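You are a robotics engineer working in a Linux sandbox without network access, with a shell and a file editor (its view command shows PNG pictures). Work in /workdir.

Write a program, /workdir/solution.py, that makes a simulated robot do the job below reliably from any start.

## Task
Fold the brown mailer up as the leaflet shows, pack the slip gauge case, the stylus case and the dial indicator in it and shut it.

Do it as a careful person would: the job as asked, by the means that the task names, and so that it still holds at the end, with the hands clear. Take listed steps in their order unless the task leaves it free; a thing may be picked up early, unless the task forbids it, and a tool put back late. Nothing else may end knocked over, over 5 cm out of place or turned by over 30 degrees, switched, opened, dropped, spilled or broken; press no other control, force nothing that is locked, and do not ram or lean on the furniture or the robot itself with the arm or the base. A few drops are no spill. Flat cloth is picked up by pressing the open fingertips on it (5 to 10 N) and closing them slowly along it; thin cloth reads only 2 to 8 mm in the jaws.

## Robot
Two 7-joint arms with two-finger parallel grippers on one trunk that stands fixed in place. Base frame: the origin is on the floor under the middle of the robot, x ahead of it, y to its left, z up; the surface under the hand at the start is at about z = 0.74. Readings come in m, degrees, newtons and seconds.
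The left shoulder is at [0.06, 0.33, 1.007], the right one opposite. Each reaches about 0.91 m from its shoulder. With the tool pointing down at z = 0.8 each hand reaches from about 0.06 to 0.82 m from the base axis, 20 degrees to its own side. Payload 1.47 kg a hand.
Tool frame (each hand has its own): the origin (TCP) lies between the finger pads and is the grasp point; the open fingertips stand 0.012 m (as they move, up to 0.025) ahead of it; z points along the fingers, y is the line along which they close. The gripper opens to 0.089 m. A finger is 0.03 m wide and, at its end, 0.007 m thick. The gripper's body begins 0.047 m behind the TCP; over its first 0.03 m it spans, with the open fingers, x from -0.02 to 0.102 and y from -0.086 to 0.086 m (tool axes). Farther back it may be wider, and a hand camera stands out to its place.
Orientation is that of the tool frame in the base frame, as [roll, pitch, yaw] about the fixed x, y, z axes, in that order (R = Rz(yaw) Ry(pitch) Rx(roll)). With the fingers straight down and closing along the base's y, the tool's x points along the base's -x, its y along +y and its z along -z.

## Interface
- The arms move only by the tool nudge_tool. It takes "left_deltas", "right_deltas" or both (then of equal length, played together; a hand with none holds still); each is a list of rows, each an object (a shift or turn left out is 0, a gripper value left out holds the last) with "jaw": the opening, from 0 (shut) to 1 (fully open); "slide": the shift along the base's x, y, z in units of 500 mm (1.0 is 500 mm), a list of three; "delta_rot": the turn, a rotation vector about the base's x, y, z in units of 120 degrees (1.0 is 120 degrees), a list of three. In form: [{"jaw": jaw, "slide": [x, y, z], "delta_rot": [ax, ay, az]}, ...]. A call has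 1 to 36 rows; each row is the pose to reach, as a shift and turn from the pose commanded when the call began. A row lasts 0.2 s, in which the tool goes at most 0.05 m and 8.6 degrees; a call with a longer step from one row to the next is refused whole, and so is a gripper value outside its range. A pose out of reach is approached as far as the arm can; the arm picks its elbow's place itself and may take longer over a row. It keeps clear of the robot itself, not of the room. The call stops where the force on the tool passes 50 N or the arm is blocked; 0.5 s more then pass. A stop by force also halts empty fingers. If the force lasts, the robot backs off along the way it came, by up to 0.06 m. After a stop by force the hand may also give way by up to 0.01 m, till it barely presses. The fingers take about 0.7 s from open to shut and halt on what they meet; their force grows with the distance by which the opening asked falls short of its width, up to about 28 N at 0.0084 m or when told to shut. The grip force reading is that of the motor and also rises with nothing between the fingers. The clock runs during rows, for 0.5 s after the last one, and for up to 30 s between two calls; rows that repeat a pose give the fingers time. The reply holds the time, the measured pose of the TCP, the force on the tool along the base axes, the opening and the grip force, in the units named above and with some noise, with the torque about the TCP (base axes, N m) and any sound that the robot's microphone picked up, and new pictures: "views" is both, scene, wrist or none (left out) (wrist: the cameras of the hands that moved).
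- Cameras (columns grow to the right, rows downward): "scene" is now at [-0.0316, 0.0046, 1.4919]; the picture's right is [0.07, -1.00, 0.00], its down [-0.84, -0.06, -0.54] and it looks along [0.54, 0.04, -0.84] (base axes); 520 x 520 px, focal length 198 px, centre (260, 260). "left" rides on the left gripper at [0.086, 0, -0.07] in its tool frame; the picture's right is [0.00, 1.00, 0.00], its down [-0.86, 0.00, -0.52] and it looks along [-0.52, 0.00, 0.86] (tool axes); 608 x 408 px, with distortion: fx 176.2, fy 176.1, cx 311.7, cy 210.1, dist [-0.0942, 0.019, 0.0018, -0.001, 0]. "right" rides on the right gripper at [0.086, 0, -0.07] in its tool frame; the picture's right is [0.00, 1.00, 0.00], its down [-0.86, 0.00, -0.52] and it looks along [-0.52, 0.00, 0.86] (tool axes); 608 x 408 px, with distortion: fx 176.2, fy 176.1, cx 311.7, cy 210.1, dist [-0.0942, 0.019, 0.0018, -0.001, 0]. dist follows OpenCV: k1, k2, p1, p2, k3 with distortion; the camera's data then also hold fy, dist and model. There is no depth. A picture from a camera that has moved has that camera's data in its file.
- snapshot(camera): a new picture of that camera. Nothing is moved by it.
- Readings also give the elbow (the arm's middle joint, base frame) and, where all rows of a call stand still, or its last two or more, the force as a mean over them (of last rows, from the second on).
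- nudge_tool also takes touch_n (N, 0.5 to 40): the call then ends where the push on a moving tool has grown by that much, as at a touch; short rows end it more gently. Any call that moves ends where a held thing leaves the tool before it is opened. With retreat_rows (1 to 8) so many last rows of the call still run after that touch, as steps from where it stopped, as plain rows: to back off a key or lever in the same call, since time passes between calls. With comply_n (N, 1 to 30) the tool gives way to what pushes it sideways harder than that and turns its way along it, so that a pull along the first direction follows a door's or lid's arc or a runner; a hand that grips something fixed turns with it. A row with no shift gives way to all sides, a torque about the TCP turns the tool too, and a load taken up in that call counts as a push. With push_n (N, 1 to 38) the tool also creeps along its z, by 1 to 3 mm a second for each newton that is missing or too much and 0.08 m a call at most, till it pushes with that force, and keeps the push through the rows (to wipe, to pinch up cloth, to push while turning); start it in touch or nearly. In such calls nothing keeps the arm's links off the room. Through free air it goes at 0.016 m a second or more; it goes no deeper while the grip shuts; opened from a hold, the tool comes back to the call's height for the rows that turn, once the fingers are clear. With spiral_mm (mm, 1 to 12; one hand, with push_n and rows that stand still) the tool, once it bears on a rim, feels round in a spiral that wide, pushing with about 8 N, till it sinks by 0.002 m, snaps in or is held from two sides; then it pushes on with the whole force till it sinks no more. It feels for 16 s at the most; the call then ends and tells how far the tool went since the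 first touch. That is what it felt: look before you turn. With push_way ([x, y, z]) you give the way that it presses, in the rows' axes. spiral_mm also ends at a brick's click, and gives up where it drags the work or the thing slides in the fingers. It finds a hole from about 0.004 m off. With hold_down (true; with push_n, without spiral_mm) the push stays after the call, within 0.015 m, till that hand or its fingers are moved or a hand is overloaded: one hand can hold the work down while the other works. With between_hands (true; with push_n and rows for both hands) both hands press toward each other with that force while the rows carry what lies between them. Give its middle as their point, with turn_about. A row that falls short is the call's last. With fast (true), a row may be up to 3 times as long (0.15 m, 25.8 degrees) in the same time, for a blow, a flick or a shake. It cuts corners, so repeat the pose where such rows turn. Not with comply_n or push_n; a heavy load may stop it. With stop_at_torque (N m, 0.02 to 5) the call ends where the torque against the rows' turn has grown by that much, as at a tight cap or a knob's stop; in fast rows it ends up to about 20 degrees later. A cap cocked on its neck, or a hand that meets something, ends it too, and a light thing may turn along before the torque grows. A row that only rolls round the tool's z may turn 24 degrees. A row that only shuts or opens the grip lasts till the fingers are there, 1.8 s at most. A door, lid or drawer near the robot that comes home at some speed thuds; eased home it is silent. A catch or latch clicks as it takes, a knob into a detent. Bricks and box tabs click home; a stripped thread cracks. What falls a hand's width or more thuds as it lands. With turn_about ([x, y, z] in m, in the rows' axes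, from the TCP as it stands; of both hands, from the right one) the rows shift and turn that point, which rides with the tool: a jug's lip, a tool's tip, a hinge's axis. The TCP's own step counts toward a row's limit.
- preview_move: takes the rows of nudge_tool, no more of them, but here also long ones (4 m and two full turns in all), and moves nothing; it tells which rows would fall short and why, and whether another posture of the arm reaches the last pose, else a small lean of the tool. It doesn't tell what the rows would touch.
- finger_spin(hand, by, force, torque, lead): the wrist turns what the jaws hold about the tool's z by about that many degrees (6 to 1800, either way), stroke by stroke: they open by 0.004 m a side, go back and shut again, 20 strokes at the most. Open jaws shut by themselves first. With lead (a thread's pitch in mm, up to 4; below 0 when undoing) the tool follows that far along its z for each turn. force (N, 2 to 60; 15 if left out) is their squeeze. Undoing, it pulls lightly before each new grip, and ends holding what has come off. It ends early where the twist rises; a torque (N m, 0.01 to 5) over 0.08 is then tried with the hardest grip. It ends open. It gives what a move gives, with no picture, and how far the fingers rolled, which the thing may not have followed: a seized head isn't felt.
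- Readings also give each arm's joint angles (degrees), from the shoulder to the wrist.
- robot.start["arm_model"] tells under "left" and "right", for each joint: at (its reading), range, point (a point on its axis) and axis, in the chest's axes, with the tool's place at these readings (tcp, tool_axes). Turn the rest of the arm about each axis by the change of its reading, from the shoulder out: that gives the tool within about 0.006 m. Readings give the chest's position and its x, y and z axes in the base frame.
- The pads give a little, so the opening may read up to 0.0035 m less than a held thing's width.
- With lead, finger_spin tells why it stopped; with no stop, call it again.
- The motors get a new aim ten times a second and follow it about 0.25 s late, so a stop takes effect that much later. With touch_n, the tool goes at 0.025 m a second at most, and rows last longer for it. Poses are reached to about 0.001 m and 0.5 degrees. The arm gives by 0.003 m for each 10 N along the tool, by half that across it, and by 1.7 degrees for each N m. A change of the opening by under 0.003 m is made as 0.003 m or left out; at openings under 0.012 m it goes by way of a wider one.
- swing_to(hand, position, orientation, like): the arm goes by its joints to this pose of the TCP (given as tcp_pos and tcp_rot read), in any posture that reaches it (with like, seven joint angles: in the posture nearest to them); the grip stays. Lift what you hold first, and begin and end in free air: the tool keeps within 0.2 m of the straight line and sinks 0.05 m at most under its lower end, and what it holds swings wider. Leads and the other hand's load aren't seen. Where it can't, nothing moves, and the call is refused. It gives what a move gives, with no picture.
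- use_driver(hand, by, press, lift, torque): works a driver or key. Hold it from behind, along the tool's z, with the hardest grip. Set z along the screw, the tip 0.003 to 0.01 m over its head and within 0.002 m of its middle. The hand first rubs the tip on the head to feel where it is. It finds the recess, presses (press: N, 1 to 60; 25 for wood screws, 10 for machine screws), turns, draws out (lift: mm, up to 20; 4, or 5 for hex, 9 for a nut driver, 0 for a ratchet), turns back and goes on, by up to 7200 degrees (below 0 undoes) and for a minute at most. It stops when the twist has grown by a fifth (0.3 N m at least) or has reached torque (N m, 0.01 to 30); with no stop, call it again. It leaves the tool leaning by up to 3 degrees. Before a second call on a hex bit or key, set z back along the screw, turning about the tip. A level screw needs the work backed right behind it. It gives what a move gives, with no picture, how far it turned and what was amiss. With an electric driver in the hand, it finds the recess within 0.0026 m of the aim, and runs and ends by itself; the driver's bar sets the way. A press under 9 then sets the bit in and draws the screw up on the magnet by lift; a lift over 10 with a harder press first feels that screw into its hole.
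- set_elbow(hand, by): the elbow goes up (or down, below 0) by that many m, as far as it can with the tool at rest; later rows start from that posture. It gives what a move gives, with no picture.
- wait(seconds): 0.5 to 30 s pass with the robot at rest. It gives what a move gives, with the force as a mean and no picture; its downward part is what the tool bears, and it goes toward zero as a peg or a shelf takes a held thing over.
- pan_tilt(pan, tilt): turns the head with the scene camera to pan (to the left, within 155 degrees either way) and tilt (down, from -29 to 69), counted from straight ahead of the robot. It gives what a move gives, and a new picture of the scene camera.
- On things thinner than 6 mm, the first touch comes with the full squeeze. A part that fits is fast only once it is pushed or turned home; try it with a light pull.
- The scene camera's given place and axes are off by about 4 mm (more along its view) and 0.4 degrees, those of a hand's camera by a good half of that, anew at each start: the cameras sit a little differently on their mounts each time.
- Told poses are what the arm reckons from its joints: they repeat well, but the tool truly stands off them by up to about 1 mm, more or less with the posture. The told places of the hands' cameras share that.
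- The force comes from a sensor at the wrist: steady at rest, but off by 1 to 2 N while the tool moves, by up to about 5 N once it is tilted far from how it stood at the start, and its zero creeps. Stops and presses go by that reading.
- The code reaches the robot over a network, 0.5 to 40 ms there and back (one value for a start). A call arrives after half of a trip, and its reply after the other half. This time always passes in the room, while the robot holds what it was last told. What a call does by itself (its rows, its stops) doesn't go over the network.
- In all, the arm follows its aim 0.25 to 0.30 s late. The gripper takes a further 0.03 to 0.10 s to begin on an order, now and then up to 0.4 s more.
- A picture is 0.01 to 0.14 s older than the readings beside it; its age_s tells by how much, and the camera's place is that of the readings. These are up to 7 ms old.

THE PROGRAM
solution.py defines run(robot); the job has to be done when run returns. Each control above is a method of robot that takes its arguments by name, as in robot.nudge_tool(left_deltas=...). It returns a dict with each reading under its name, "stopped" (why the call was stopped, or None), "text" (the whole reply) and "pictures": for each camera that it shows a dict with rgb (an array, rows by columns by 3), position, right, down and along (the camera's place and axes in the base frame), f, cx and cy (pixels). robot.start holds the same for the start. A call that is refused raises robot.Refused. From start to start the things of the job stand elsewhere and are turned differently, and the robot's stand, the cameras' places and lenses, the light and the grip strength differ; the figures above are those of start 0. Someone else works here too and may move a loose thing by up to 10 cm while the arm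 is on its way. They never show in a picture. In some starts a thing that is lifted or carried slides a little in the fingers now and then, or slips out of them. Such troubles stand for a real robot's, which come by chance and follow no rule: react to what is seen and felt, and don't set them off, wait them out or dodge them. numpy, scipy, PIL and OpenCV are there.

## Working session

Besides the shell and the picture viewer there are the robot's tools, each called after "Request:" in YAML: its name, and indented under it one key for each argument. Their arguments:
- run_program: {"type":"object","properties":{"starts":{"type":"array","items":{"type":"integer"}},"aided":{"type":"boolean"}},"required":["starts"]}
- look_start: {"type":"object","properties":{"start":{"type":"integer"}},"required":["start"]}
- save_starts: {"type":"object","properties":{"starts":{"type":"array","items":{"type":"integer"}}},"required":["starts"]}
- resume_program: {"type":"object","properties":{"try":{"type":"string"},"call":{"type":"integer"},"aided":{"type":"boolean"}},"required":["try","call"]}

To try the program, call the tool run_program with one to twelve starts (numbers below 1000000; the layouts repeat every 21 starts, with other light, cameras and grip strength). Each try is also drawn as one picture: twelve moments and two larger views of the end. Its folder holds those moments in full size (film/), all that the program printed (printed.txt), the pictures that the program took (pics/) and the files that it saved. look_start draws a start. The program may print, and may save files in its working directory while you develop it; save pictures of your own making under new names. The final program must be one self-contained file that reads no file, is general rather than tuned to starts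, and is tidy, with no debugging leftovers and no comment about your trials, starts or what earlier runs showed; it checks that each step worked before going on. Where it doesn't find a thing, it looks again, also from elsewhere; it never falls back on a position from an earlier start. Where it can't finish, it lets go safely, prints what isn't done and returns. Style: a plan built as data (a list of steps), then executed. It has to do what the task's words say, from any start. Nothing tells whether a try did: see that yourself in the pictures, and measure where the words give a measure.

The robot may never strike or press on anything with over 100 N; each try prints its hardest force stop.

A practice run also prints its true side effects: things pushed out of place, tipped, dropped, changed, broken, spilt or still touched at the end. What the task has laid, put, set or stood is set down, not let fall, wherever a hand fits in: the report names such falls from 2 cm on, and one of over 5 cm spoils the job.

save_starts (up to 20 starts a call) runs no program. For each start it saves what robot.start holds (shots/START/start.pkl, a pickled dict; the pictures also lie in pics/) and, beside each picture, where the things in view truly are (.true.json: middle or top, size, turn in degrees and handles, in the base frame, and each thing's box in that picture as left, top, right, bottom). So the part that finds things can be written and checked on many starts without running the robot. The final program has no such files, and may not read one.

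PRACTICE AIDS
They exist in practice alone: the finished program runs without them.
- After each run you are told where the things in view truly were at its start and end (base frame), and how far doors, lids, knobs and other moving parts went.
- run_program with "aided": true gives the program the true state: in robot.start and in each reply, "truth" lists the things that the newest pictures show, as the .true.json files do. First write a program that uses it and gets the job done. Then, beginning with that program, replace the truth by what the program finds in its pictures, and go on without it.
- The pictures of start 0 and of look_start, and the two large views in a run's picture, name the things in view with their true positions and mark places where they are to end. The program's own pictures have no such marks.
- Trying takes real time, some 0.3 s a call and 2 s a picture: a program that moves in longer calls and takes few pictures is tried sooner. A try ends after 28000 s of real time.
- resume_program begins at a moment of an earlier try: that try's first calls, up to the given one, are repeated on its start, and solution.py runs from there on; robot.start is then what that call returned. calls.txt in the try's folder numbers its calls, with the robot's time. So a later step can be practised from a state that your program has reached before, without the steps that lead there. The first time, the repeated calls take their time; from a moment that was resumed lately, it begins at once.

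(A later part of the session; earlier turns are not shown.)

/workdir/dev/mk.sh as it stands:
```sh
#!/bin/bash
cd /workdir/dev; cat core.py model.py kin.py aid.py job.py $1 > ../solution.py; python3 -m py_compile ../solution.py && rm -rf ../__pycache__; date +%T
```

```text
truly, at the start (base frame, m): brown mailer middle [0.558, -0.029, 0.741], turned -78.0 degrees; slip gauge case middle [0.476, -0.322, 0.749], turned 85.0 degrees; brown mailer inside top [0.562, -0.028, 0.743], turned -78.0 degrees; stylus case middle [0.711, -0.361, 0.748], turned -52.0 degrees; dial indicator middle [0.615, 0.32, 0.748], turned 42.0 degrees; brown mailer right front ear middle [0.493, -0.168, 0.741], turned to -0.0 degrees (shut 90.0, open 0.0); brown mailer left front ear middle [0.442, 0.072, 0.741], turned to -0.0 degrees (shut 90.0, open 0.0); brown mailer left inner wall middle [0.516, 0.169, 0.741], turned to 0.0 degrees (shut 90.0, open 0.0); brown mailer right inner wall middle [0.6, -0.226, 0.741], turned to 0.0 degrees (shut 90.0, open 0.0); brown mailer right wall top middle [0.593, -0.192, 0.741], turned to 0.0 degrees (shut 90.0, open 0.0); brown mailer left wall top middle [0.523, 0.134, 0.741], turned to 0.0 degrees (shut 90.0, open 0.0); brown mailer right outer wall middle [0.585, -0.157, 0.741], turned to 0.0 degrees (shut 90.0, open 0.0); brown mailer left outer wall middle [0.531, 0.099, 0.741], turned to 0.0 degrees (shut 90.0, open 0.0); brown mailer front wall middle [0.466, -0.048, 0.741], turned to 0.0 degrees (shut 90.0, open 0.0); brown mailer left back ear middle [0.623, 0.11, 0.741], turned to 0.0 degrees (shut 90.0, open 0.0); brown mailer right back ear middle [0.674, -0.129, 0.741], turned to 0.0 degrees (shut 90.0, open 0.0)
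truly, at the end (base frame, m): brown mailer left wall top middle [0.498, 0.086, 0.806], turned to 91.3 degrees (shut 90.0, open 0.0); brown mailer right wall top middle [0.497, -0.105, 0.806], turned to 90.8 degrees (shut 90.0, open 0.0); brown mailer left lid wing middle [0.498, 0.078, 0.78], turned to 89.1 degrees (shut 90.0, open 0.0); brown mailer left outer wall middle [0.498, 0.089, 0.774], turned to 89.6 degrees (shut 90.0, open 0.0); brown mailer left inner wall middle [0.498, 0.082, 0.774], turned to 88.0 degrees (shut 90.0, open 0.0); brown mailer lid middle [0.498, -0.009, 0.804], turned to 91.0 degrees (shut 90.0, open 0.0); brown mailer right outer wall middle [0.497, -0.108, 0.774], turned to 89.6 degrees (shut 90.0, open 0.0); brown mailer right lid wing middle [0.497, -0.097, 0.78], turned to 88.9 degrees (shut 90.0, open 0.0); brown mailer right inner wall middle [0.497, -0.101, 0.774], turned to 88.8 degrees (shut 90.0, open 0.0); brown mailer front wall middle [0.435, -0.009, 0.774], turned to 89.2 degrees (shut 90.0, open 0.0); brown mailer tuck flap middle [0.438, -0.009, 0.773], turned to 88.6 degrees (shut 90.0, open 0.0); brown mailer back wall middle [0.558, -0.01, 0.774], turned to 91.2 degrees (shut 90.0, open 0.0)
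truly, parts that move: brown mailer right front ear turns from 90 (shut) to 0 (open) degrees: -0 at the start, -0.4 to 172 on the way, 89.5 at the end; brown mailer left front ear turns from 90 (shut) to 0 (open) degrees: -0 at the start, -0.4 to 172 on the way, 89.5 at the end; brown mailer left inner wall turns from 90 (shut) to 0 (open) degrees: 0 at the start, 0 to 109 on the way, 88 at the end; brown mailer right inner wall turns from 90 (shut) to 0 (open) degrees: 0 at the start, 0 to 109.8 on the way, 88.8 at the end; brown mailer right wall top turns from 90 (shut) to 0 (open) degrees: 0 at the start, 0 to 98.7 on the way, 90.8 at the end; brown mailer left wall top turns from 90 (shut) to 0 (open) degrees: 0 at the start, -0.7 to 98.7 on the way, 91.3 at the end; brown mailer right outer wall turns from 90 (shut) to 0 (open) degrees: 0 at the start, 0 to 90.4 on the way, 89.6 at the end; brown mailer left outer wall turns from 90 (shut) to 0 (open) degrees: 0 at the start, 0 to 90.4 on the way, 89.6 at the end
Could not fold the front wall up: stopped in row 2 (right hand): the force on the tool passed its limit at 50 N (the readings are from after the stop); the commanded pose is now the measured one.
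Could not shut the lid: the lid does not stay shut.
Not done: shut the lid.
```

```bash
cd /workdir; cp src/e_job.py /tmp/e_job_055.py; grep -E "hover|STOP|failed|gripped|SWING|astray" runs/055_start35/log.txt | cut -c1-220 | head -12; sed -n '8,22p' runs/055_start35/trace.txt | cut -c1-120; echo; grep -A14 "^== 15" runs/055_start43/log.txt | grep -E "SWING|failed|Refused" | cut -c1-220; echo; tail -22 runs/055_start59/log.txt | grep -E "fit|pressed|failed" | cut -c1-200;  grep -h -B1 "^end" runs/055*/log.txt | grep fit | cut -c1-100
```

```text
SWING left elbow up [  13.  -20.   -2.  108.   -1.   91. -154.] [  14.2  -20.1   -3.1  108.5   -1.    91.4 -154.1] 2.3 None
SWING right elbow up [  13.  -20.   -2.  108.   -1.   91. -154.] [  13.9  -20.2   -2.8  108.8   -1.    91.2 -153.9] 5.0 None
  hover slip gauge case [ 776. -350.   39.] [ 776.3 -346.    41.1] [ 777. -346. -138.] [  6.  44. -14.  79.  25.  50. -58.]
gripped t25 L(-220,-48,227)F(-0,-0,0)w89 R(304,341,4)F(-0,-0,-0)w44 B(-2,-1,1;0)  
STOP stopped in row 13 (right hand): the held thing left the tool; the commanded pose is now the measured one
failed t28 L(-220,-48,227)F(-0,-0,0)w89q[16,-9,-2,125,-0,65,-151] R(451,256,28)F(-1,-0,0)w0q[-17,54,0,64,9,73,-145] B(-2,-1,1;0)  
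SWING left elbow up [  13.  -20.   -2.  108.   -1.   91. -154.] [  14.6  -20.2   -3.4  108.6   -1.2   91.4 -153.4] 33.7 None
failed t35 L(-247,-102,388)F(-0,0,0)w89q[15,-20,-3,108,-1,92,-153] R(461,250,235)F(-0,-0,0)w16q[-19,57,3,24,6,110,-140] B(-2,-1,1;0)  
SWING left elbow up [  13.  -20.   -2.  108.   -1.   91. -154.] [  14.7  -19.9   -3.3  108.4   -1.2   91.5 -153.4] 37.0 None
failed t38 L(-247,-102,388)F(-0,0,0)w89q[15,-20,-3,108,-1,92,-153] R(462,249,238)F(-0,-0,-0)w32q[-19,57,3,24,6,110,-140] B(-2,-1,1;0)  
SWING left elbow up [  13.  -20.   -2.  108.   -1.   91. -154.] [  14.7  -19.9   -3.3  108.4   -1.2   91.5 -153.4] 39.9 None
failed t41 L(-247,-102,388)F(0,0,0)w89q[15,-20,-3,108,-1,92,-153] R(462,248,241)F(-0,-0,0)w48q[-19,57,3,23,6,111,-140] B(-2,-1,1;0)  
14 nudge t22.1 B484,7,741;-98 L470,229,979 F0,0,0 R772,-350,784 F0,0,-0 | 777,-346,749;-138 447,-288,748;-54 523,336,748
15 nudge t23.5 B484,7,741;-98 L470,229,979 F0,0,0 R773,-349,767 F-0,0,0 | 777,-346,749;-138 447,-288,748;-54 523,336,748
16 nudge t25.1 B484,7,741;-98 L470,229,979 F-0,0,0 R773,-350,767 F-0,0,-0 | 777,-345,749;-139 447,-288,748;-54 523,336,7
17 nudge t28.0 B484,7,741;-98 L470,229,979 F0,0,0 R675,-484,792 F-0,1,0 | 698,-442,749;-81 447,-288,748;-54 523,336,748;
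21 nudge t29.4 B484,7,741;-98 L470,229,979 F0,0,0 R675,-484,792 F-0,0,0 | 698,-442,749;-81 447,-288,748;-54 523,336,748;
22 nudge t30.4 B484,7,741;-98 L470,229,979 F0,0,0 R684,-497,858 F-0,0,-0 | 698,-442,749;-81 447,-288,748;-54 523,336,748
23 nudge t31.5 B484,7,741;-98 L470,229,979 F0,-0,-0 R669,-494,939 F-0,0,-1 | 698,-442,749;-81 447,-288,748;-54 523,336,7
24 nudge t32.8 B484,7,741;-98 L469,230,1110 F0,0,-0 R669,-493,941 F-0,0,0 | 698,-442,749;-81 447,-288,748;-54 523,336,74
25 swing t33.7 B484,7,741;-98 L420,265,1140 F0,0,0 R669,-493,940 F-0,0,0 | 698,-442,749;-81 447,-288,748;-54 523,336,748
26 nudge t34.9 B484,7,741;-98 L420,265,1140 F0,0,0 R668,-493,1000 F-0,0,0 | 698,-442,749;-81 447,-288,748;-54 523,336,74
30 nudge t36.3 B484,7,741;-98 L420,265,1140 F0,0,0 R668,-493,999 F-0,0,-0 | 698,-442,749;-81 447,-288,748;-54 523,336,74
31 swing t37.0 B484,7,741;-98 L420,265,1140 F0,-0,0 R668,-493,999 F-0,0,0 | 698,-442,749;-81 447,-288,748;-54 523,336,74
32 nudge t37.8 B484,7,741;-98 L420,265,1140 F0,0,0 R666,-493,1002 F-0,0,-0 | 698,-442,749;-81 447,-288,748;-54 523,336,7
36 nudge t39.2 B484,7,741;-98 L420,265,1140 F0,-0,0 R666,-493,1002 F-0,1,-0 | 698,-442,749;-81 447,-288,748;-54 523,336,
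37 swing t39.9 B484,7,741;-98 L420,265,1140 F0,-0,0 R666,-493,1002 F-0,0,0 | 698,-442,749;-81 447,-288,748;-54 523,336,7

SWING left elbow up [  13.  -20.   -2.  108.   -1.   91. -154.] [  13.6  -20.    -2.5  108.5   -1.    91.5 -153.8] 375.7 None
Refused: it found no way there; nothing moved

pressed t565 L(-24,-39,68)F(-1,4,9)w72 R(94,12,72)F(1,0,15)w0 B(0,8,1;-1) lfe=90 lid=91 rbe=90 rfe=90 riw=89 tf=89 
  fit 6 [496.4  -5.  -90.3  84.9] [0.7 1.2 0.6 1.2] 289 16
failed t568 L(-111,-66,201)F(0,-0,0)w70q[40,1,-12,116,5,72,116] R(189,-11,205)F(1,1,-0)w0q[-30,8,16,129,64,82,-46]  lid=91 riw=89 
  fit 6 [493.2 -10.7 -88.8  87.3] [0.6 1.  0.5 0.8] 372 14
  fit 6 [498.9 -10.7 -89.1  87.2] [0.6 1.2 0.5 0.8] 334 20
  fit 6 [494.1  -8.3 -89.5  88.3] [0.8 0.7 0.6 0.9] 388 9
  fit 6 [488.6  -9.7 -89.5  88.1] [0.7 1.4 0.6 0.9] 339 18
  fit 6 [497.   -5.7 -89.3  88.1] [0.6 0.8 0.5 0.8] 338 17
  fit 6 [495.   -8.7 -88.8  88.5] [0.5 1.1 0.5 1.2] 347 23
  fit 6 [499.3  -9.3 -89.2  87.6] [0.5 0.9 0.4 0.8] 394 14
  fit 6 [500.4  -8.1 -89.3  87.5] [0.6 1.1 0.6 0.8] 332 11
  fit 6 [502.5  -9.3 -89.9  87.2] [0.6 1.2 0.6 0.8] 349 23
  fit 6 [479.6 -57.3 -89.8  87.4] [0.5 0.7 0.4 0.7] 424 6
```

```bash
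cd /workdir/src && wc -l *.py && cat mk.sh && cat c_arms.py
```

```text
  113 a_geometry.py
   88 b_model.py
  188 c_arms.py
  272 d_vision.py
  827 e_job.py
   29 f_run.py
   18 t_loc.py
   93 t_mock.py
   32 t_ring.py
   24 t_show.py
   24 t_v1.py
   15 t_v2.py
   76 z_dev.py
 1799 total
#!/bin/bash
# mk.sh            dev build;   mk.sh RUN INDEX [STOP]  resume build;   mk.sh final
cd /workdir/src
if [ "$1" = final ]; then cat [a-f]_*.py | grep -v '#D$' > ../solution.py
else cat [a-f]_*.py z_dev.py > ../solution.py
 if [ -n "$2" ]; then l=$(grep -h "^$2 " $(ls -d ../runs/$1* | head -1)/states.txt | tail -1); echo "RESUME = pickle.loads(zlib.decompress(base64.b64decode('$(echo $l | cut -d' ' -f3)')))" >> ../solution.py; echo "resume $(basename $(ls -d ../runs/$1* | head -1)) call $(echo $l | cut -d' ' -f2)"; fi
 [ -n "$3" ] && echo "STOP_AT = $3" >> ../solution.py
fi
python3 -m py_compile ../solution.py && rm -rf ../__pycache__; date +%T


# ---------------------------------------------------------------- the arms

def aim(along, camera):
    """The tool's axes with the fingers pointing along that way and the camera on that side."""
    z = unit(along)
    x = unit(np.asarray(camera, float) - z * (z @ np.asarray(camera, float)))
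    return np.stack([x, np.cross(z, x), z], 1)


def from_side(s, lean):
    return aim([-s * sin(lean), 0, -cos(lean)], [-s * cos(lean), 0, sin(lean)])


def from_front(lean):
    return aim([0, sin(lean), -cos(lean)], [0, -cos(lean), -sin(lean)])


def tips_ahead(opening):
    return np.sqrt(55.0 ** 2 - (opening / 2 - 9) ** 2) - 29.9


DOWN = aim(-UP, [-1, 0, 0])
STAY = (None, None, None)
POSTURES = {
    'elbow up': (22, 9, 6, 119, -4, 49, -149),
    'elbow out': (-90, 75, 84, 135, -47, 52, -155),
    'over the wing': (-34, 50, 101, 83, -50, 104, -164),
    'level': (-26, 22, 28, 135, 86, 80, -19),
    'camera out': (20, 0, 10, 110, 0, 70, 110),
}


class Linkage:
    """The kinematics of one arm."""

    def __init__(self, start, hand):
        model = start['arm_model'][hand]
        chest = rigid(np.array(start['chest axes']).T, np.array(start['chest position']) * 1000)
        self.at = np.array(model['at'])
        self.low, self.high = np.array(model['range']).T
        self.points = carry(chest, np.array(model['point']) * 1000)
        self.shoulder = self.points[1, :2]
        self.axes = np.array([chest[:3, :3] @ unit(a) for a in model['axis']])
        self.cross = np.array([np.cross(np.eye(3), a) for a in self.axes])
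        tool = Rotation.from_matrix(np.array(model['tool_axes']).T).as_matrix()
        self.tool = chest @ rigid(tool, np.array(model['tcp']) * 1000)

    def forward(self, q):
        """The tool's pose, and a point and the direction of each joint's axis."""
        angles = (q - self.at)[:, None, None]
        turns = np.eye(3) + sin(angles) * self.cross + (1 - cos(angles)) * self.cross @ self.cross
        R, p, points, axes = np.eye(3), np.zeros(3), [], []
        for point, axis, step in zip(self.points, self.axes, turns):
            points.append(R @ point + p)
            axes.append(R @ axis)
            R = R @ step
            p = points[-1] - R @ point
        return R @ self.tool[:3, 3] + p, R @ self.tool[:3, :3], np.array(points), np.array(axes)

    def solve(self, q, p, R):
        """The posture nearest to q that reaches the pose."""
        for _ in range(40):
            here, facing, points, axes = self.forward(q)
            error = np.concatenate([(p - here) / 300, np.radians(twist(R, facing))])
            miss = length(error)
            if miss < 1e-3:
                break
            J = np.hstack([np.cross(axes, here - points) / 300, axes]).T
            for _ in range(2):
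                step = np.degrees(J.T @ np.linalg.solve(J @ J.T + 1e-3 * np.eye(6), error * min(1, 0.4 / miss)))
                blocked = ((q <= self.low) & (step < 0)) | ((q >= self.high) & (step > 0))
                if not blocked.any():
                    break
                J = J * ~blocked
            q = np.clip(q + step, self.low, self.high)
        return q


class Arms:
    """Moves the hands through points, each a position, an orientation and an opening, or None for no change."""

    def __init__(self, robot):
        self.robot, self.last = robot, robot.start
        self.clicks = 0
        self.carried = {}
        self.goal = {hand: self.pose(hand) for hand in HANDS}
        self.links = {hand: Linkage(robot.start, hand) for hand in HANDS}

    def pose(self, hand):
        return (np.array(self.last[hand + '_tcp_pos']) * 1000,
                Rotation.from_euler('xyz', self.last[hand + '_tcp_rot'], degrees=True).as_matrix())

    def force(self, hand):
        return np.array(self.last[hand + '_contact_force'])

    def opening(self, hand):
        return self.last[hand + '_gripper_width'] * 1000

    def joints(self, hand):
        return np.array(self.last[hand + '_joint angles'])

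    def sync(self, *hands):
        self.goal.update({hand: self.pose(hand) for hand in hands})

    def note(self, reply):
        self.last = reply
        self.clicks += sum(line.count('click') for line in reply['text'].split('\n') if line.startswith('heard'))

    def wait(self, seconds):
        self.note(self.robot.wait(seconds=seconds))

    def within(self, hand, spot, reach):
        """The spot, drawn in till it is no further than that from the shoulder."""
        arm = spot[:2] - self.links[hand].shoulder
        return spot[:2] - unit(arm) * max(0, length(arm) - reach)

    def rise(self, hand, height):
        """Takes the hand up to that height over the table, or nearly."""
        here = self.goal[hand][0]
        if here[2] < TABLE + height:
            with suppress(Trouble):
                self.move({hand: [(np.array([*self.within(hand, here, 630), TABLE + height]), None, None)]})
            self.sync(hand)
        require(self.goal[hand][0][2] > TABLE + height - 80, f'the {hand} hand does not come up')

    def swing(self, hand, posture, R):
        """Changes the arm's posture, high up and away from the work."""
        p = np.array([420, -265 * SIDE[hand], TABLE + 400])
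        self.rise(hand, 370)
        like = self.links[hand].solve(np.array(POSTURES[posture], float), p, R)
        self.note(self.robot.swing_to(hand=hand, position=(p / 1000).tolist(), like=like.tolist(),
                                      orientation=Rotation.from_matrix(R).as_euler('xyz', degrees=True).tolist()))
        self.sync(hand)
        dbg('SWING', hand, posture, like.round(), self.joints(hand), self.last['t'], self.last['stopped'])  #D
        require(length(self.goal[hand][0] - p) < 30, f'the {hand} arm did not get into its posture')

    def rows(self, paths, step):
        """The paths cut into rows that the hands go through together."""
        rows = {hand: [(*self.goal[hand], None)] for hand in paths}
        for index in range(max(map(len, paths.values()))):
            legs = {}
            for hand, path in paths.items():
                (p0, R0, _), (p, R, jaw) = rows[hand][-1], path[index] if index < len(path) else STAY
                legs[hand] = (p0, R0, np.zeros(3) if p is None else p - p0, np.zeros(3) if R is None else twist(R, R0), jaw)
            count = max(1, *(int(np.ceil(max(length(leg[2]) / step, length(leg[3]) / 8.3))) for leg in legs.values()))
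            for hand, (p0, R0, shift, roll, jaw) in legs.items():
                rows[hand] += [(p0 + shift * k / count, twisted(roll * k / count) @ R0, jaw) for k in range(1, count + 1)]
        return {hand: path[1:] for hand, path in rows.items()}

    def deltas(self, hand, rows):
        p0, R0 = self.goal[hand]
        return [{'slide': ((p - p0) / 500).tolist(), 'delta_rot': (twist(R, R0) / 120).tolist(),
                 **({} if jaw is None else {'jaw': float(np.clip(jaw / FULL, 0, 1))})} for p, R, jaw in rows]

    def move(self, paths, step=40, **options):
        """Tells whether the hands came to the end of their paths, and not to a touch."""
        restarts = 0
        while any(paths.values()):
            rows = self.rows(paths, step)
            self.note(self.robot.nudge_tool(**{hand + '_deltas': self.deltas(hand, rows[hand][:36]) for hand in rows}, **options))
            stopped, done = self.last['stopped'], 36
            if stopped:
                dbg('STOP', stopped) if 'as much' not in stopped else None  #D
                self.sync(*(HANDS if 'left the tool' in stopped else rows))
            else:
                for hand in rows:
                    self.arrive(hand, *rows[hand][:36][-1][:2], pushing='push_n' in options)
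            for hand, name in self.carried.items():
                require(self.opening(hand) > ITEMS[name].width - 9, f'the {name} slipped out of the fingers')
            if stopped and 'left the tool' in stopped and restarts < 6:
                row = re.search(r'row (\d+)', stopped)
                done, restarts = int(row.group(1)) - 1 if row else 0, restarts + 1
            elif stopped:
                require('touch_n' in options, stopped)
                return False
            paths = {hand: rows[hand][done:] for hand in rows}
        return True

    def arrive(self, hand, p, R, pushing):
        """Keeps track of the pose that the next rows count from."""
        here, facing = self.pose(hand)
        miss, askew, give = length(here - p), length(twist(facing, R)), length(self.force(hand))
        require(pushing or (miss < 20 + give and askew < 6), f'the {hand} hand fell short by {miss:.0f} mm and {askew:.0f} degrees')
        astray = pushing or miss > 1.0 + 0.8 * give or askew > 0.8 + 0.5 * give
        self.goal[hand] = (here, facing) if astray else (p, R)
        dbg('  astray', hand, (here - p).round(1), round(askew, 1), round(give, 1), self.last['t']) if astray and not pushing and miss + askew > 3 else None  #D
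```

```bash
cd /workdir/src && sed -n 1,420p e_job.py
```

```text
# ---------------------------------------------------------------- the job

SQUARE = -90.0
PIVOT = np.array([0., 30, 0])
SLIP = 0.6
ELBOW_ROOM = rectangle(-380, 390, -190, 150), rectangle(0, 390, 150, 285)
LOOKOUTS = ((420, 220, 330), (560, 330, 300), (380, 420, 280), (600, 150, 330))
EASY_REACH = 650
AT_REST, LEANING, NEARLY_UPRIGHT, UPRIGHT = 67, 76, 88.5, 89
PACKING_LEAN = 10
ROOM_TO_TURN = 280
CLEAR_OF_FLAPS = np.array([-86, -54]), np.array([86, 62])
WING_BITE, LID_TILT = 50, 55


class Job:
    def __init__(self, robot):
        self.arms, self.eyes = Arms(robot), Eyes(robot)
        self.place = self.site = self.chart = None
        self.folds = {name: 0 for name in PANELS}
        self.lying = {}
        self.slid = 0

    # -------- moving in the mailer's frame

    @property
    def axes(self):
        return turn(UP, self.place[2])

    def at(self, tip, R, opening=0., on=np.eye(4)):
        """The point that puts the fingertips there, in the mailer's frame as moved by on."""
        T = lying(self.place) @ on
        R = T[:3, :3] @ R
        return carry(T, tip) - R[:, 2] * tips_ahead(opening), R, opening

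    def panel(self, name, **folds):
        return folded({**self.folds, **{key.replace('_', ' '): angle for key, angle in folds.items()}})[name]

    def local(self, point):
        return carry(np.linalg.inv(lying(self.place)), point)

    def tip(self, hand):
        p, R = self.arms.pose(hand)
        return self.local(p + R[:, 2] * tips_ahead(self.arms.opening(hand)))

    def shifted(self, hand, by, jaw=None):
        return self.arms.goal[hand][0] + self.axes @ np.asarray(by, float), None, jaw

    def moved(self, hand, T):
        p, R = self.arms.goal[hand]
        return carry(T, p), T[:3, :3] @ R, None

    def go(self, hand, *points, **options):
        return self.arms.move({hand: points}, **options)

    def press(self, hand, force, way=-UP, rows=5, **options):
        self.go(hand, *[STAY] * rows, push_n=force, push_way=(self.axes @ unit(way)).tolist(), **options)

    def hold_down(self, hand, spot, R, force=22):
        low = CARD + 15 * abs(R[2, 0]) + 4 * abs(R[2, 1])
        self.go(hand, self.at([*spot, low + 30], R), self.at([*spot, low + 2], R))
        self.go(hand, self.at([*spot, low - 5], R), touch_n=3, step=1.4)
        self.press(hand, force, hold_down=True, rows=3)

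    def lift(self, *hands, by=45):
        self.arms.move({hand: [self.shifted(hand, by * UP), STAY] for hand in hands})
        self.arms.sync(*hands)

    def vantage(self, hand):
        return self.at([SIDE[hand] * 145, -60, 180], from_front(0) @ turn(UP, 15 * SIDE[hand]), FULL)

    def aside(self, hand):
        return self.at([SIDE[hand] * 290, -40, 200], from_front(0) @ turn(UP, 35 * SIDE[hand]), FULL)

    def elbows_up(self):
        for hand in HANDS:
            self.arms.swing(hand, 'elbow up', self.lookout(hand, *LOOKOUTS[0])[1])

    def recentre(self, hand):
        """Draws the mailer, which that hand holds, to the work place."""
        self.go(hand, self.moved(hand, lying(self.site) @ np.linalg.inv(lying(self.place))), step=15)
        self.place = self.site.copy()

    # -------- looking

    def parts(self):
        return mailer_parts(self.place, self.folds)

    def locate(self, views, free=()):
        """Finds the mailer and the angles of the free folds in the views; tells whether they bear that out."""
        def shape(values):
            return mailer_parts(values[:3], {**self.folds, **dict(zip(free, values[3:]))})

        def guesses():
            angles = [self.folds[name] for name in free]
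            if self.place is not None:
                yield [[*self.place, *angles]] + [[*self.place, angle, *angles[1:]] for angle in range(5, 90, 20) if free]
                yield [[*place, *angles] for place in search_mailer(views, self.folds, self.place, (125, 125, 40))]
            yield [[*place, *angles] for place in search_mailer(views, self.folds, (560, -40, 0), (200, 275, 180))]
        for group in guesses():
            fits = [fit(views, shape, guess, [12, 12, 5] + [8] * len(free)) for guess in group]
            values, doubt = max(fits, key=lambda found: merit(views, shape(found[0])))
            agree, against = votes(views, shape(values))
            dbg('  fit', len(group), values.round(1), doubt.round(1), agree, against)  #D
            if agree > 50 and agree > 3.5 * against and doubt[:3].max() < 2:
                self.place = np.array([*values[:2], wrapped(values[2])])
                self.folds.update(zip(free, values[3:]))
                return True
        return False

    def look(self, *hands, free=()):
        """Looks at the mailer from above with these hands, and again from higher up if it isn't found."""
        self.arms.move({hand: [self.vantage(hand), STAY] for hand in hands})
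        views = self.eyes.views(*hands)
        if not self.locate(views, free):
            self.arms.move({hand: [self.shifted(hand, [SIDE[hand] * 60, -30, 110]), STAY] for hand in hands})
            views = self.eyes.views('scene', *hands)
            require(self.locate(views, free), 'the mailer is not to be seen in the state that it should be in')
        st(self, 'looked', look=True)  #D
        return views

    def note_items(self, views, names, radius=160):
        """Notes where these things lie, within that radius of where they were; gives those that the views don't show."""
        found = {name: find_item(views, ITEMS[name], self.parts(), self.chart.near(self.lying[name], radius) if name in self.lying else 1)
                 for name in names}
        self.lying.update({name: place for name, place in found.items() if place is not None})
        dbg('  items', {n[:4]: None if p is None else p.round() for n, p in found.items()})  #D
        return [name for name, place in found.items() if place is None]

    def lookout(self, hand, x, y, height):
        return np.array([x, -SIDE[hand] * y, TABLE + height]), turn(UP, -15 * SIDE[hand]) @ DOWN, FULL

    def seek(self, name):
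        for lookout, radius in zip(LOOKOUTS, (160, 160, 400, 1000)):
            for hand in HANDS:
                self.go(hand, *self.detour(hand, self.lookout(hand, *lookout)), STAY)
            if not self.note_items(self.eyes.views('scene', *HANDS), [name], radius):
                return
        raise Trouble(f'the {name} is not to be seen')

    def survey(self):
        """Finds the blank, the things to pack and a work place that is clear of the leaflet."""
        views = [View(picture, camera, self.eyes.casts, self.eyes.mounts) for camera, picture in self.arms.robot.start['pictures'].items()]
        self.lying = {}
        self.elbows_up()
        for lookout in LOOKOUTS:
            self.arms.move({hand: [self.lookout(hand, *lookout), STAY] for hand in HANDS})
            fresh = self.eyes.views('scene', *HANDS)
            views += fresh
            if self.locate(fresh):
                break
        else:
            raise Trouble('the blank is not to be seen')
        self.eyes.calibrate(fresh, self.place)
        st(self, 'surveyed', look=True)  #D
        for name in self.note_items(fresh, ITEMS):
            self.seek(name)
        self.chart = Chart(views)
        self.chart.add(self.parts() + [ITEMS[name].parts(place)[0] for name, place in self.lying.items()])
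        needed = at_height(np.vstack([filling(rectangle(-420, 420, -60, 155), 15), filling(rectangle(-170, 170, 155, 260), 15),
                                      filling(rectangle(-105, 105, 260, 330), 15)]), 0)
        sites = [np.array([x, y, SQUARE]) for x in range(460, 531, 5) for y in range(-120, 41, 10) if x > self.chart.front + 75]
        require(sites, 'the table is too far away')
        self.site = min(sites, key=lambda site: length((site[:2] - (495, -10)) * (1, 0.6))
                        + 20 * (~self.chart.free(carry(lying(site), needed))).sum())
        dbg('site', self.site, self.chart.front, (~self.chart.free(carry(lying(self.site), needed))).sum())  #D

    # -------- making room and sliding the blank to the work place

    def route(self):
        """The places through which the blank slides to the work place, the way round that keeps clear of the leaflet."""
        start, end = (carry(lying(place), PIVOT)[:2] for place in (self.place, self.site))
        short = wrapped(self.site[2] - self.place[2])
        routes = []
        for by in (short, short - np.sign(short) * 360) if abs(short) > 120 else (short,):
            shares = np.linspace(0, 1, 25)
            yaws = self.place[2] + by * shares
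            routes.append(np.array([[*(start + (end - start) * share - (turn(UP, yaw) @ PIVOT)[:2]), yaw] for share, yaw in zip(shares, yaws)]))

        def hindrances(route):
            specks = np.vstack([part for place in route for part in mailer_parts(place, {}, SPECKS)])
            return (~self.chart.free(specks[specks[:, 0] > self.chart.front + 10])).sum() + 0.2 * np.ptp(route[:, 2])
        return min(routes, key=hindrances)

    def taken(self):
        """Points of the table that the blank or the hands are going to sweep."""
        room = at_height(np.vstack([filling(zone, 25) for zone in ELBOW_ROOM]), 0)
        swept = [part for place in self.route()[::2] for part in mailer_parts(place, {}, SPECKS)]
        return np.vstack([carry(lying(self.site), room), *swept])[:, :2]

    def in_the_way(self, name, taken):
        item = ITEMS[name]
        outline = np.vstack([item.outline, [item.stem, 0]])
        corners = carry(lying(self.lying[name]), at_height(outline, 0))[:, :2]
        return np.linalg.norm(corners[:, None] - taken, axis=2).min() < 20 or length(self.from_shoulder(self.lying[name])) > EASY_REACH

    def hand_for(self, place):
        return 'left' if place[1] > self.site[1] else 'right'

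    def from_shoulder(self, place):
        return place[:2] - self.arms.links[self.hand_for(place)].shoulder

    def park(self, name, taken):
        """Sets the thing down at the nearest spot that is out of the way."""
        spots = lattice(np.arange(max(self.chart.front + 60, 380), 720, 15), np.arange(self.chart.right + 50, self.chart.left - 50, 10))
        around = at_height(filling(rectangle(-45, 90, -45, 45), 15), 0)
        others = [place[:2] for other, place in self.lying.items() if other != name]
        spots = [spot for spot in spots if np.linalg.norm(taken - spot, axis=1).min() > 78 and length(self.from_shoulder(spot)) < EASY_REACH - 15
                 and all(length(spot - other) > 115 for other in others) and self.chart.free(around + [*spot, 0]).all()]
        require(spots, f'there is no room to put the {name} aside')
        spot = min(spots, key=lambda spot: length(spot - self.lying[name][:2]) + 0.5 * length(spot - (520, 0)))
        hand, _, lean = self.pick(name, outward=True)
        place = np.array([*spot, -SIDE[hand] * 55])
        above, near, lowest = (self.grip(name, place, lean, height) for height in (26, 7, -4))
        self.go(hand, self.shifted(hand, 26 * UP), *self.round_to(hand, above), near, step=30)
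        self.set_down(hand, name, lowest, 8)
        self.lying[name] = place
        self.lift(hand, by=70)
        st(self, 'parked')  #D

    def stroke(self):
        """Slides the blank a part of its way under two fingertips, which go further than it does."""
        route = self.route()
        start, end = (carry(lying(place), PIVOT) for place in (route[0], route[-1]))
        by = route[-1, 2] - route[0, 2]
        share = 1 / np.ceil(max(abs(by) / 48, length(end - start) / 70)) / SLIP
        shift, by = (end - start) * share, by * share

        def fingertip(hand, part, height):
            s = SIDE[hand]
            R = aim([0, s * sin(8), -cos(8)], [-cos(20), s * sin(20), 0])
            spot = start + shift * (part - 0.5 * (1 - SLIP)) + turn(UP, by * (part - 0.5)) @ [0, -s * 115, CARD + height]
            return spot - R[:, 2] * tips_ahead(0), R, 0
        parts = np.linspace(0, 1, 2 + int((length(shift) + 2 * abs(by)) / 12))[1:]
        push = dict(push_n=4, push_way=(-UP).tolist())
        self.arms.move({hand: [fingertip(hand, 0, 70), fingertip(hand, 0, 3)] for hand in HANDS})
        self.arms.move({hand: [STAY] * 3 for hand in HANDS}, **push)
        self.arms.move({hand: [(self.arms.goal[hand][0] + fingertip(hand, part, 0)[0] - fingertip(hand, 0, 0)[0], None, None) for part in parts]
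                        for hand in HANDS}, **push)
        st(self, 'stroked', True)  #D
        self.lift(*HANDS, by=40)
        centre, yaw = start + shift * SLIP, self.place[2] + by * SLIP
        self.place = np.array([*(centre - turn(UP, yaw) @ PIVOT)[:2], yaw])

    def at_work_place(self):
        return length(self.place[:2] - self.site[:2]) < 20 and abs(wrapped(self.place[2] - SQUARE)) < 6

    def make_room(self):
        """Puts aside what is in the way and slides the blank to the work place, looking again before each move."""
        for _ in range(16):
            self.arms.move({hand: [*self.round_to(hand, self.lookout(hand, 470, 230, 240)), STAY] for hand in HANDS})
            views = self.eyes.views(*HANDS)
            require(self.locate(views) or self.locate(self.eyes.views('scene', *HANDS)), 'the blank is not to be seen')
            st(self, 'seen', look=True)  #D
            self.note_items(views, ITEMS)
            taken = self.taken()
            blocking = [name for name in ITEMS if self.in_the_way(name, taken)]
            if blocking:
                self.park(max(blocking, key=lambda name: abs(self.lying[name][1])), taken)
            elif self.at_work_place():
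                return
            else:
                self.stroke()
        raise Trouble('the blank does not come to the work place')

    def calibrate(self):
        """Learns how the hand cameras sit, from views of the blank with each hand turned two ways."""
        self.elbows_up()
        views = self.look(*HANDS)
        for hand in HANDS:
            s, other = SIDE[hand], OTHER[hand]
            self.arms.move({hand: [self.at([s * 10, 30, 170], aim(-UP, [-s, 0.3, 0]), FULL), STAY, STAY], other: [self.aside(other)]})
            views += self.eyes.views(hand)
            self.go(hand, self.vantage(hand))
        require(self.eyes.calibrate(views, self.place), 'the views of the blank do not agree')
        dbg('mounts', [self.eyes.mounts[hand].round(1).tolist() for hand in HANDS])  #D

    # -------- the front and back walls

    def raise_front_wall(self):
        """Buckles the front wall up by its edge while the floor is held down, and bends it well past upright."""
        x, spot, forward = -30, (-15, 42), np.array([0., 1, 0])
        R, hold = from_front(0), aim([-0.6 * sin(25), -0.8 * sin(25), -cos(25)], [-0.9, 0.4, 0])
        edge = np.array([x, -HALF_Y - WALL, 0.4])

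        def arc(angle):
            return np.array([0, -WALL * cos(angle), WALL * sin(angle)])

        def behind(angle):
            if angle < 90:
                return self.at([x, -HALF_Y - 15 - MID - WALL * cos(angle), np.interp(angle, (35, 90), (14, 45))], R)
            leaning = from_front(np.interp(angle, (100, 140), (0, 15)))
            return self.at(carry(self.panel('front wall', front_wall=angle), [x, -HALF_Y - 46, 0]) + 15 * leaning[:, 0], leaning)
        self.look(*HANDS, free=['front wall'])
        flat = self.folds['front wall'] < 20
        if flat and not self.at_work_place():
            self.make_room()
            self.look(*HANDS)
        self.arms.move({'right': [self.at([60, 50, 110], hold), self.at([*spot, 50], hold)],
                        'left': [self.at(edge + [-70, -30, 110], R), self.at(edge - 24 * forward + 50 * UP, R)]})
        st(self, 'ready', True)  #D
        self.hold_down('right', spot, hold)
        if flat:
            self.go('left', self.at(edge - 20 * forward + 3 * UP, R), self.at(edge - 19 * forward + UP, R), self.at(edge - 18 * forward, R))
            self.go('left', self.at(edge - 8 * forward, R), touch_n=2, step=1.4)
            self.press('left', 13, forward)
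            st(self, 'push')  #D
            for first, last in ((0, 30), (30, 62)):
                self.go('left', *[self.shifted('left', arc(angle) - arc(first)) for angle in np.linspace(first, last, 5)[1:]],
                        push_n=13, push_way=(self.axes @ -unit(arc((first + last) / 2 - 5))).tolist())
            st(self, 'arc')  #D
            self.go('left', self.shifted('left', [0, -20, -4]), self.shifted('left', [0, -42, -6]), STAY, step=12)
            self.arms.sync('left')
            self.place[:2] += (self.axes @ (self.tip('right') - [*spot, 0]))[:2]
        self.go('left', self.at(edge - 18 * forward + 14 * UP, R), *[behind(angle) for angle in np.linspace(35, 137, 11)])
        st(self, 'over')  #D
        self.go('left', *[behind(angle) for angle in (120, 100, 80, 60)], self.at([x, -125, 95], R), step=25)
        self.lift('right', by=70)
        self.folds['front wall'] = AT_REST
        self.look(*HANDS, free=['front wall'])
        require(self.folds['front wall'] > 52, 'the front wall does not stay up')
        self.folds['front wall'] = min(self.folds['front wall'], AT_REST)

    def wall_pinch(self, hand, angle, depth=28, opening=0):
        """The point astride the front wall, with the hand leaning inward so that the wrist stays bent."""
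        x, lean = {'left': (-35, -5), 'right': (62, 8)}[hand]
        R = aim([sin(lean), cos(lean), 0], [-SIDE[hand], 0, 0])
        return self.at([x, -HALF_Y - WALL + depth, MID], R, opening, self.panel('front wall', front_wall=angle))

    def take_front_wall(self, hand, angle):
        """Pinches the front wall, sets it to that angle and draws the mailer to the work place."""
        first = self.folds['front wall'] + 9
        self.go(hand, self.wall_pinch(hand, first, -40, 40), self.wall_pinch(hand, first, 28, 40))
        self.go(hand, self.wall_pinch(hand, first))
        st(self, 'pinched', True)  #D
        require(1.5 < self.arms.opening(hand) < 6, 'the front wall is not between the fingers')
        self.place = self.site.copy()
        self.go(hand, self.wall_pinch(hand, angle), step=15)
        st(self, 'brought', True)  #D

    def leave_front_wall(self, hand):
        self.go(hand, self.wall_pinch(hand, LEANING), *[self.wall_pinch(hand, LEANING, 28, 40)] * 3, self.wall_pinch(hand, LEANING, -30, 40))

    def tilted(self, hand, angle, crease=HALF_X):
        """The point at which that hand has rolled the mailer onto a crease on its own side."""
        s = SIDE[hand]
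        return self.moved(hand, about(carry(lying(self.place), [s * crease, 0, 0]), self.axes @ [0, s, 0], angle))

    def raise_back_wall(self):
        """Gets a finger under the lid and bends the back wall well past upright while the blank is held down."""
        def behind(angle):
            R = from_side(1, np.interp(angle, (12, 32), (66, 88)))
            on = self.panel('back wall', back_wall=angle)
            face = on[:3, 2]
            return self.at(carry(on, [np.interp(angle, (20, 40), (100, 90)), HALF_Y + 145, 0]) - R[:, 0] * 15 * np.clip(face[2] * 4, -1, 1) - R[:, 1] * 5 * np.sign(face @ R[:, 1]), R)
        low = from_side(1, 66)
        self.look(*HANDS, free=['back wall', 'lid'])
        if self.folds['back wall'] < 25:
            self.go('right', self.at([220, 60, 150], from_side(1, 30)))
            self.take_front_wall('left', LEANING)
            self.go('right', self.at([200, 205, 80], low), self.at([170, 205, 18], low))
            st(self, 'beside', True)  #D
            self.go('left', self.tilted('left', 9, HALF_X + WALL))
            self.go('right', self.at([100, 205, 18], low))
            st(self, 'under')  #D
            self.leave_front_wall('left')
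            self.go('left', self.at([-30, -10, 90], from_side(-1, 10)))
            self.hold_down('left', (-30, -10), from_side(-1, 10))
            st(self, 'hold', True)  #D
            self.go('right', *[behind(angle) for angle in (15, 25, 35, 45, 55, 64, 73, 82, 90, 80, 70, 60, 50, 38)])
            st(self, 'eased')  #D
            self.lift('left', by=100)
            self.folds['back wall'] = 39
            self.look('left', free=['back wall'])
            require(self.folds['back wall'] > 25, 'the finger does not get under the lid')
        else:
            p, R, _ = behind(self.folds['back wall'] - 20)
            self.go('right', self.at([260, 0, 170], from_side(1, 40)), (p + self.axes @ [110, 0, 0], R, 0), (p, R, 0))
        self.go('left', self.at([-187, -10, 100], from_side(-1, 42)))
        self.hold_down('left', (-187, -10), from_side(-1, 42), 28)
        st(self, 'hold', True)  #D
        self.go('right', *[behind(angle) for angle in (*range(55, 136, 10), 141, 146, 150)])
        st(self, 'bent', True)  #D
        self.arms.wait(7)
        self.go('right', *[behind(angle) for angle in np.linspace(140, 70, 10)])
        self.go('right', self.shifted('right', [110, 10, 0]), self.at([240, 0, 170], from_side(1, 45)))
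        self.lift('left', by=100)
        self.folds.update({'back wall': 78, 'lid': 5})
        self.look(*HANDS, free=['back wall', 'lid'])
        require(self.folds['back wall'] > 70, 'the back wall does not stay up')

    # -------- the ears

    def fold_ear(self, hand, wall):
        """Pushes the ear in from behind, then squeezes it flat against its wall so that it springs back to square.

        At the back wall the hand comes in tipped forward, so that its camera passes in front of the lid's wing.
        Tells whether the fingers felt the ear on the wall.
        """
        s, w = SIDE[hand], {'front': -1, 'back': 1}[wall]
        on = folded({f'{wall} wall': UPRIGHT})[f'{wall} wall']
        R = aim([-s * sin(68), -w * cos(68), 0], [-s * cos(68), w * sin(68), 0])

        def go(first, *legs):
            self.go(hand, *[self.at([s * (EAR_CREASE + out), w * (HALF_Y + 32), MID + (inner + outer) / 2],
                                    turn([1, 0, 0], tipped * (w > 0)) @ R, inner - outer, on) for out, inner, outer, tipped in ramp(first, *legs)])
        go((85, -28, -28, 0), (1, 85, -28, -28, 0), (1, 45, -28, -28, 0), (2, 45, 0, 0, 0), (1, 41, 13, 13, 5), (1, 32, 25, 25, 10),
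           (3, 20, 33, 33, 14), (3, 18, 38, -24, 14), (1, 18, 38, -24, 14), (2, -7, 38, -24, 14), (3, -7, 38, -5, 14))
        st(self, 'backed', True)  #D
        go((-7, 38, -5, 14), (2, -25, 36, -4, 12), (6, -25, 3.5, -1.5, 0), (6, -25, 3.5, -1.5, 0))
        st(self, 'squeezed'); dbg(self.arms.opening(hand), self.arms.last[hand + '_gripper_force'])  #D
        felt = self.arms.opening(hand) > 5.6
        go((-25, 3.5, -1.5, 0), (6, -25, 36, -2.5, 5), (2, -7, 38, -4, 10), (2, 30, 38, -7, 10), (2, 85, 38, -7, 0))
        return felt

    def fold_ears(self, hand):
        """Folds both ears on that side while the other hand holds the front wall upright."""
        self.look(*HANDS, free=['back wall', 'lid'])
```

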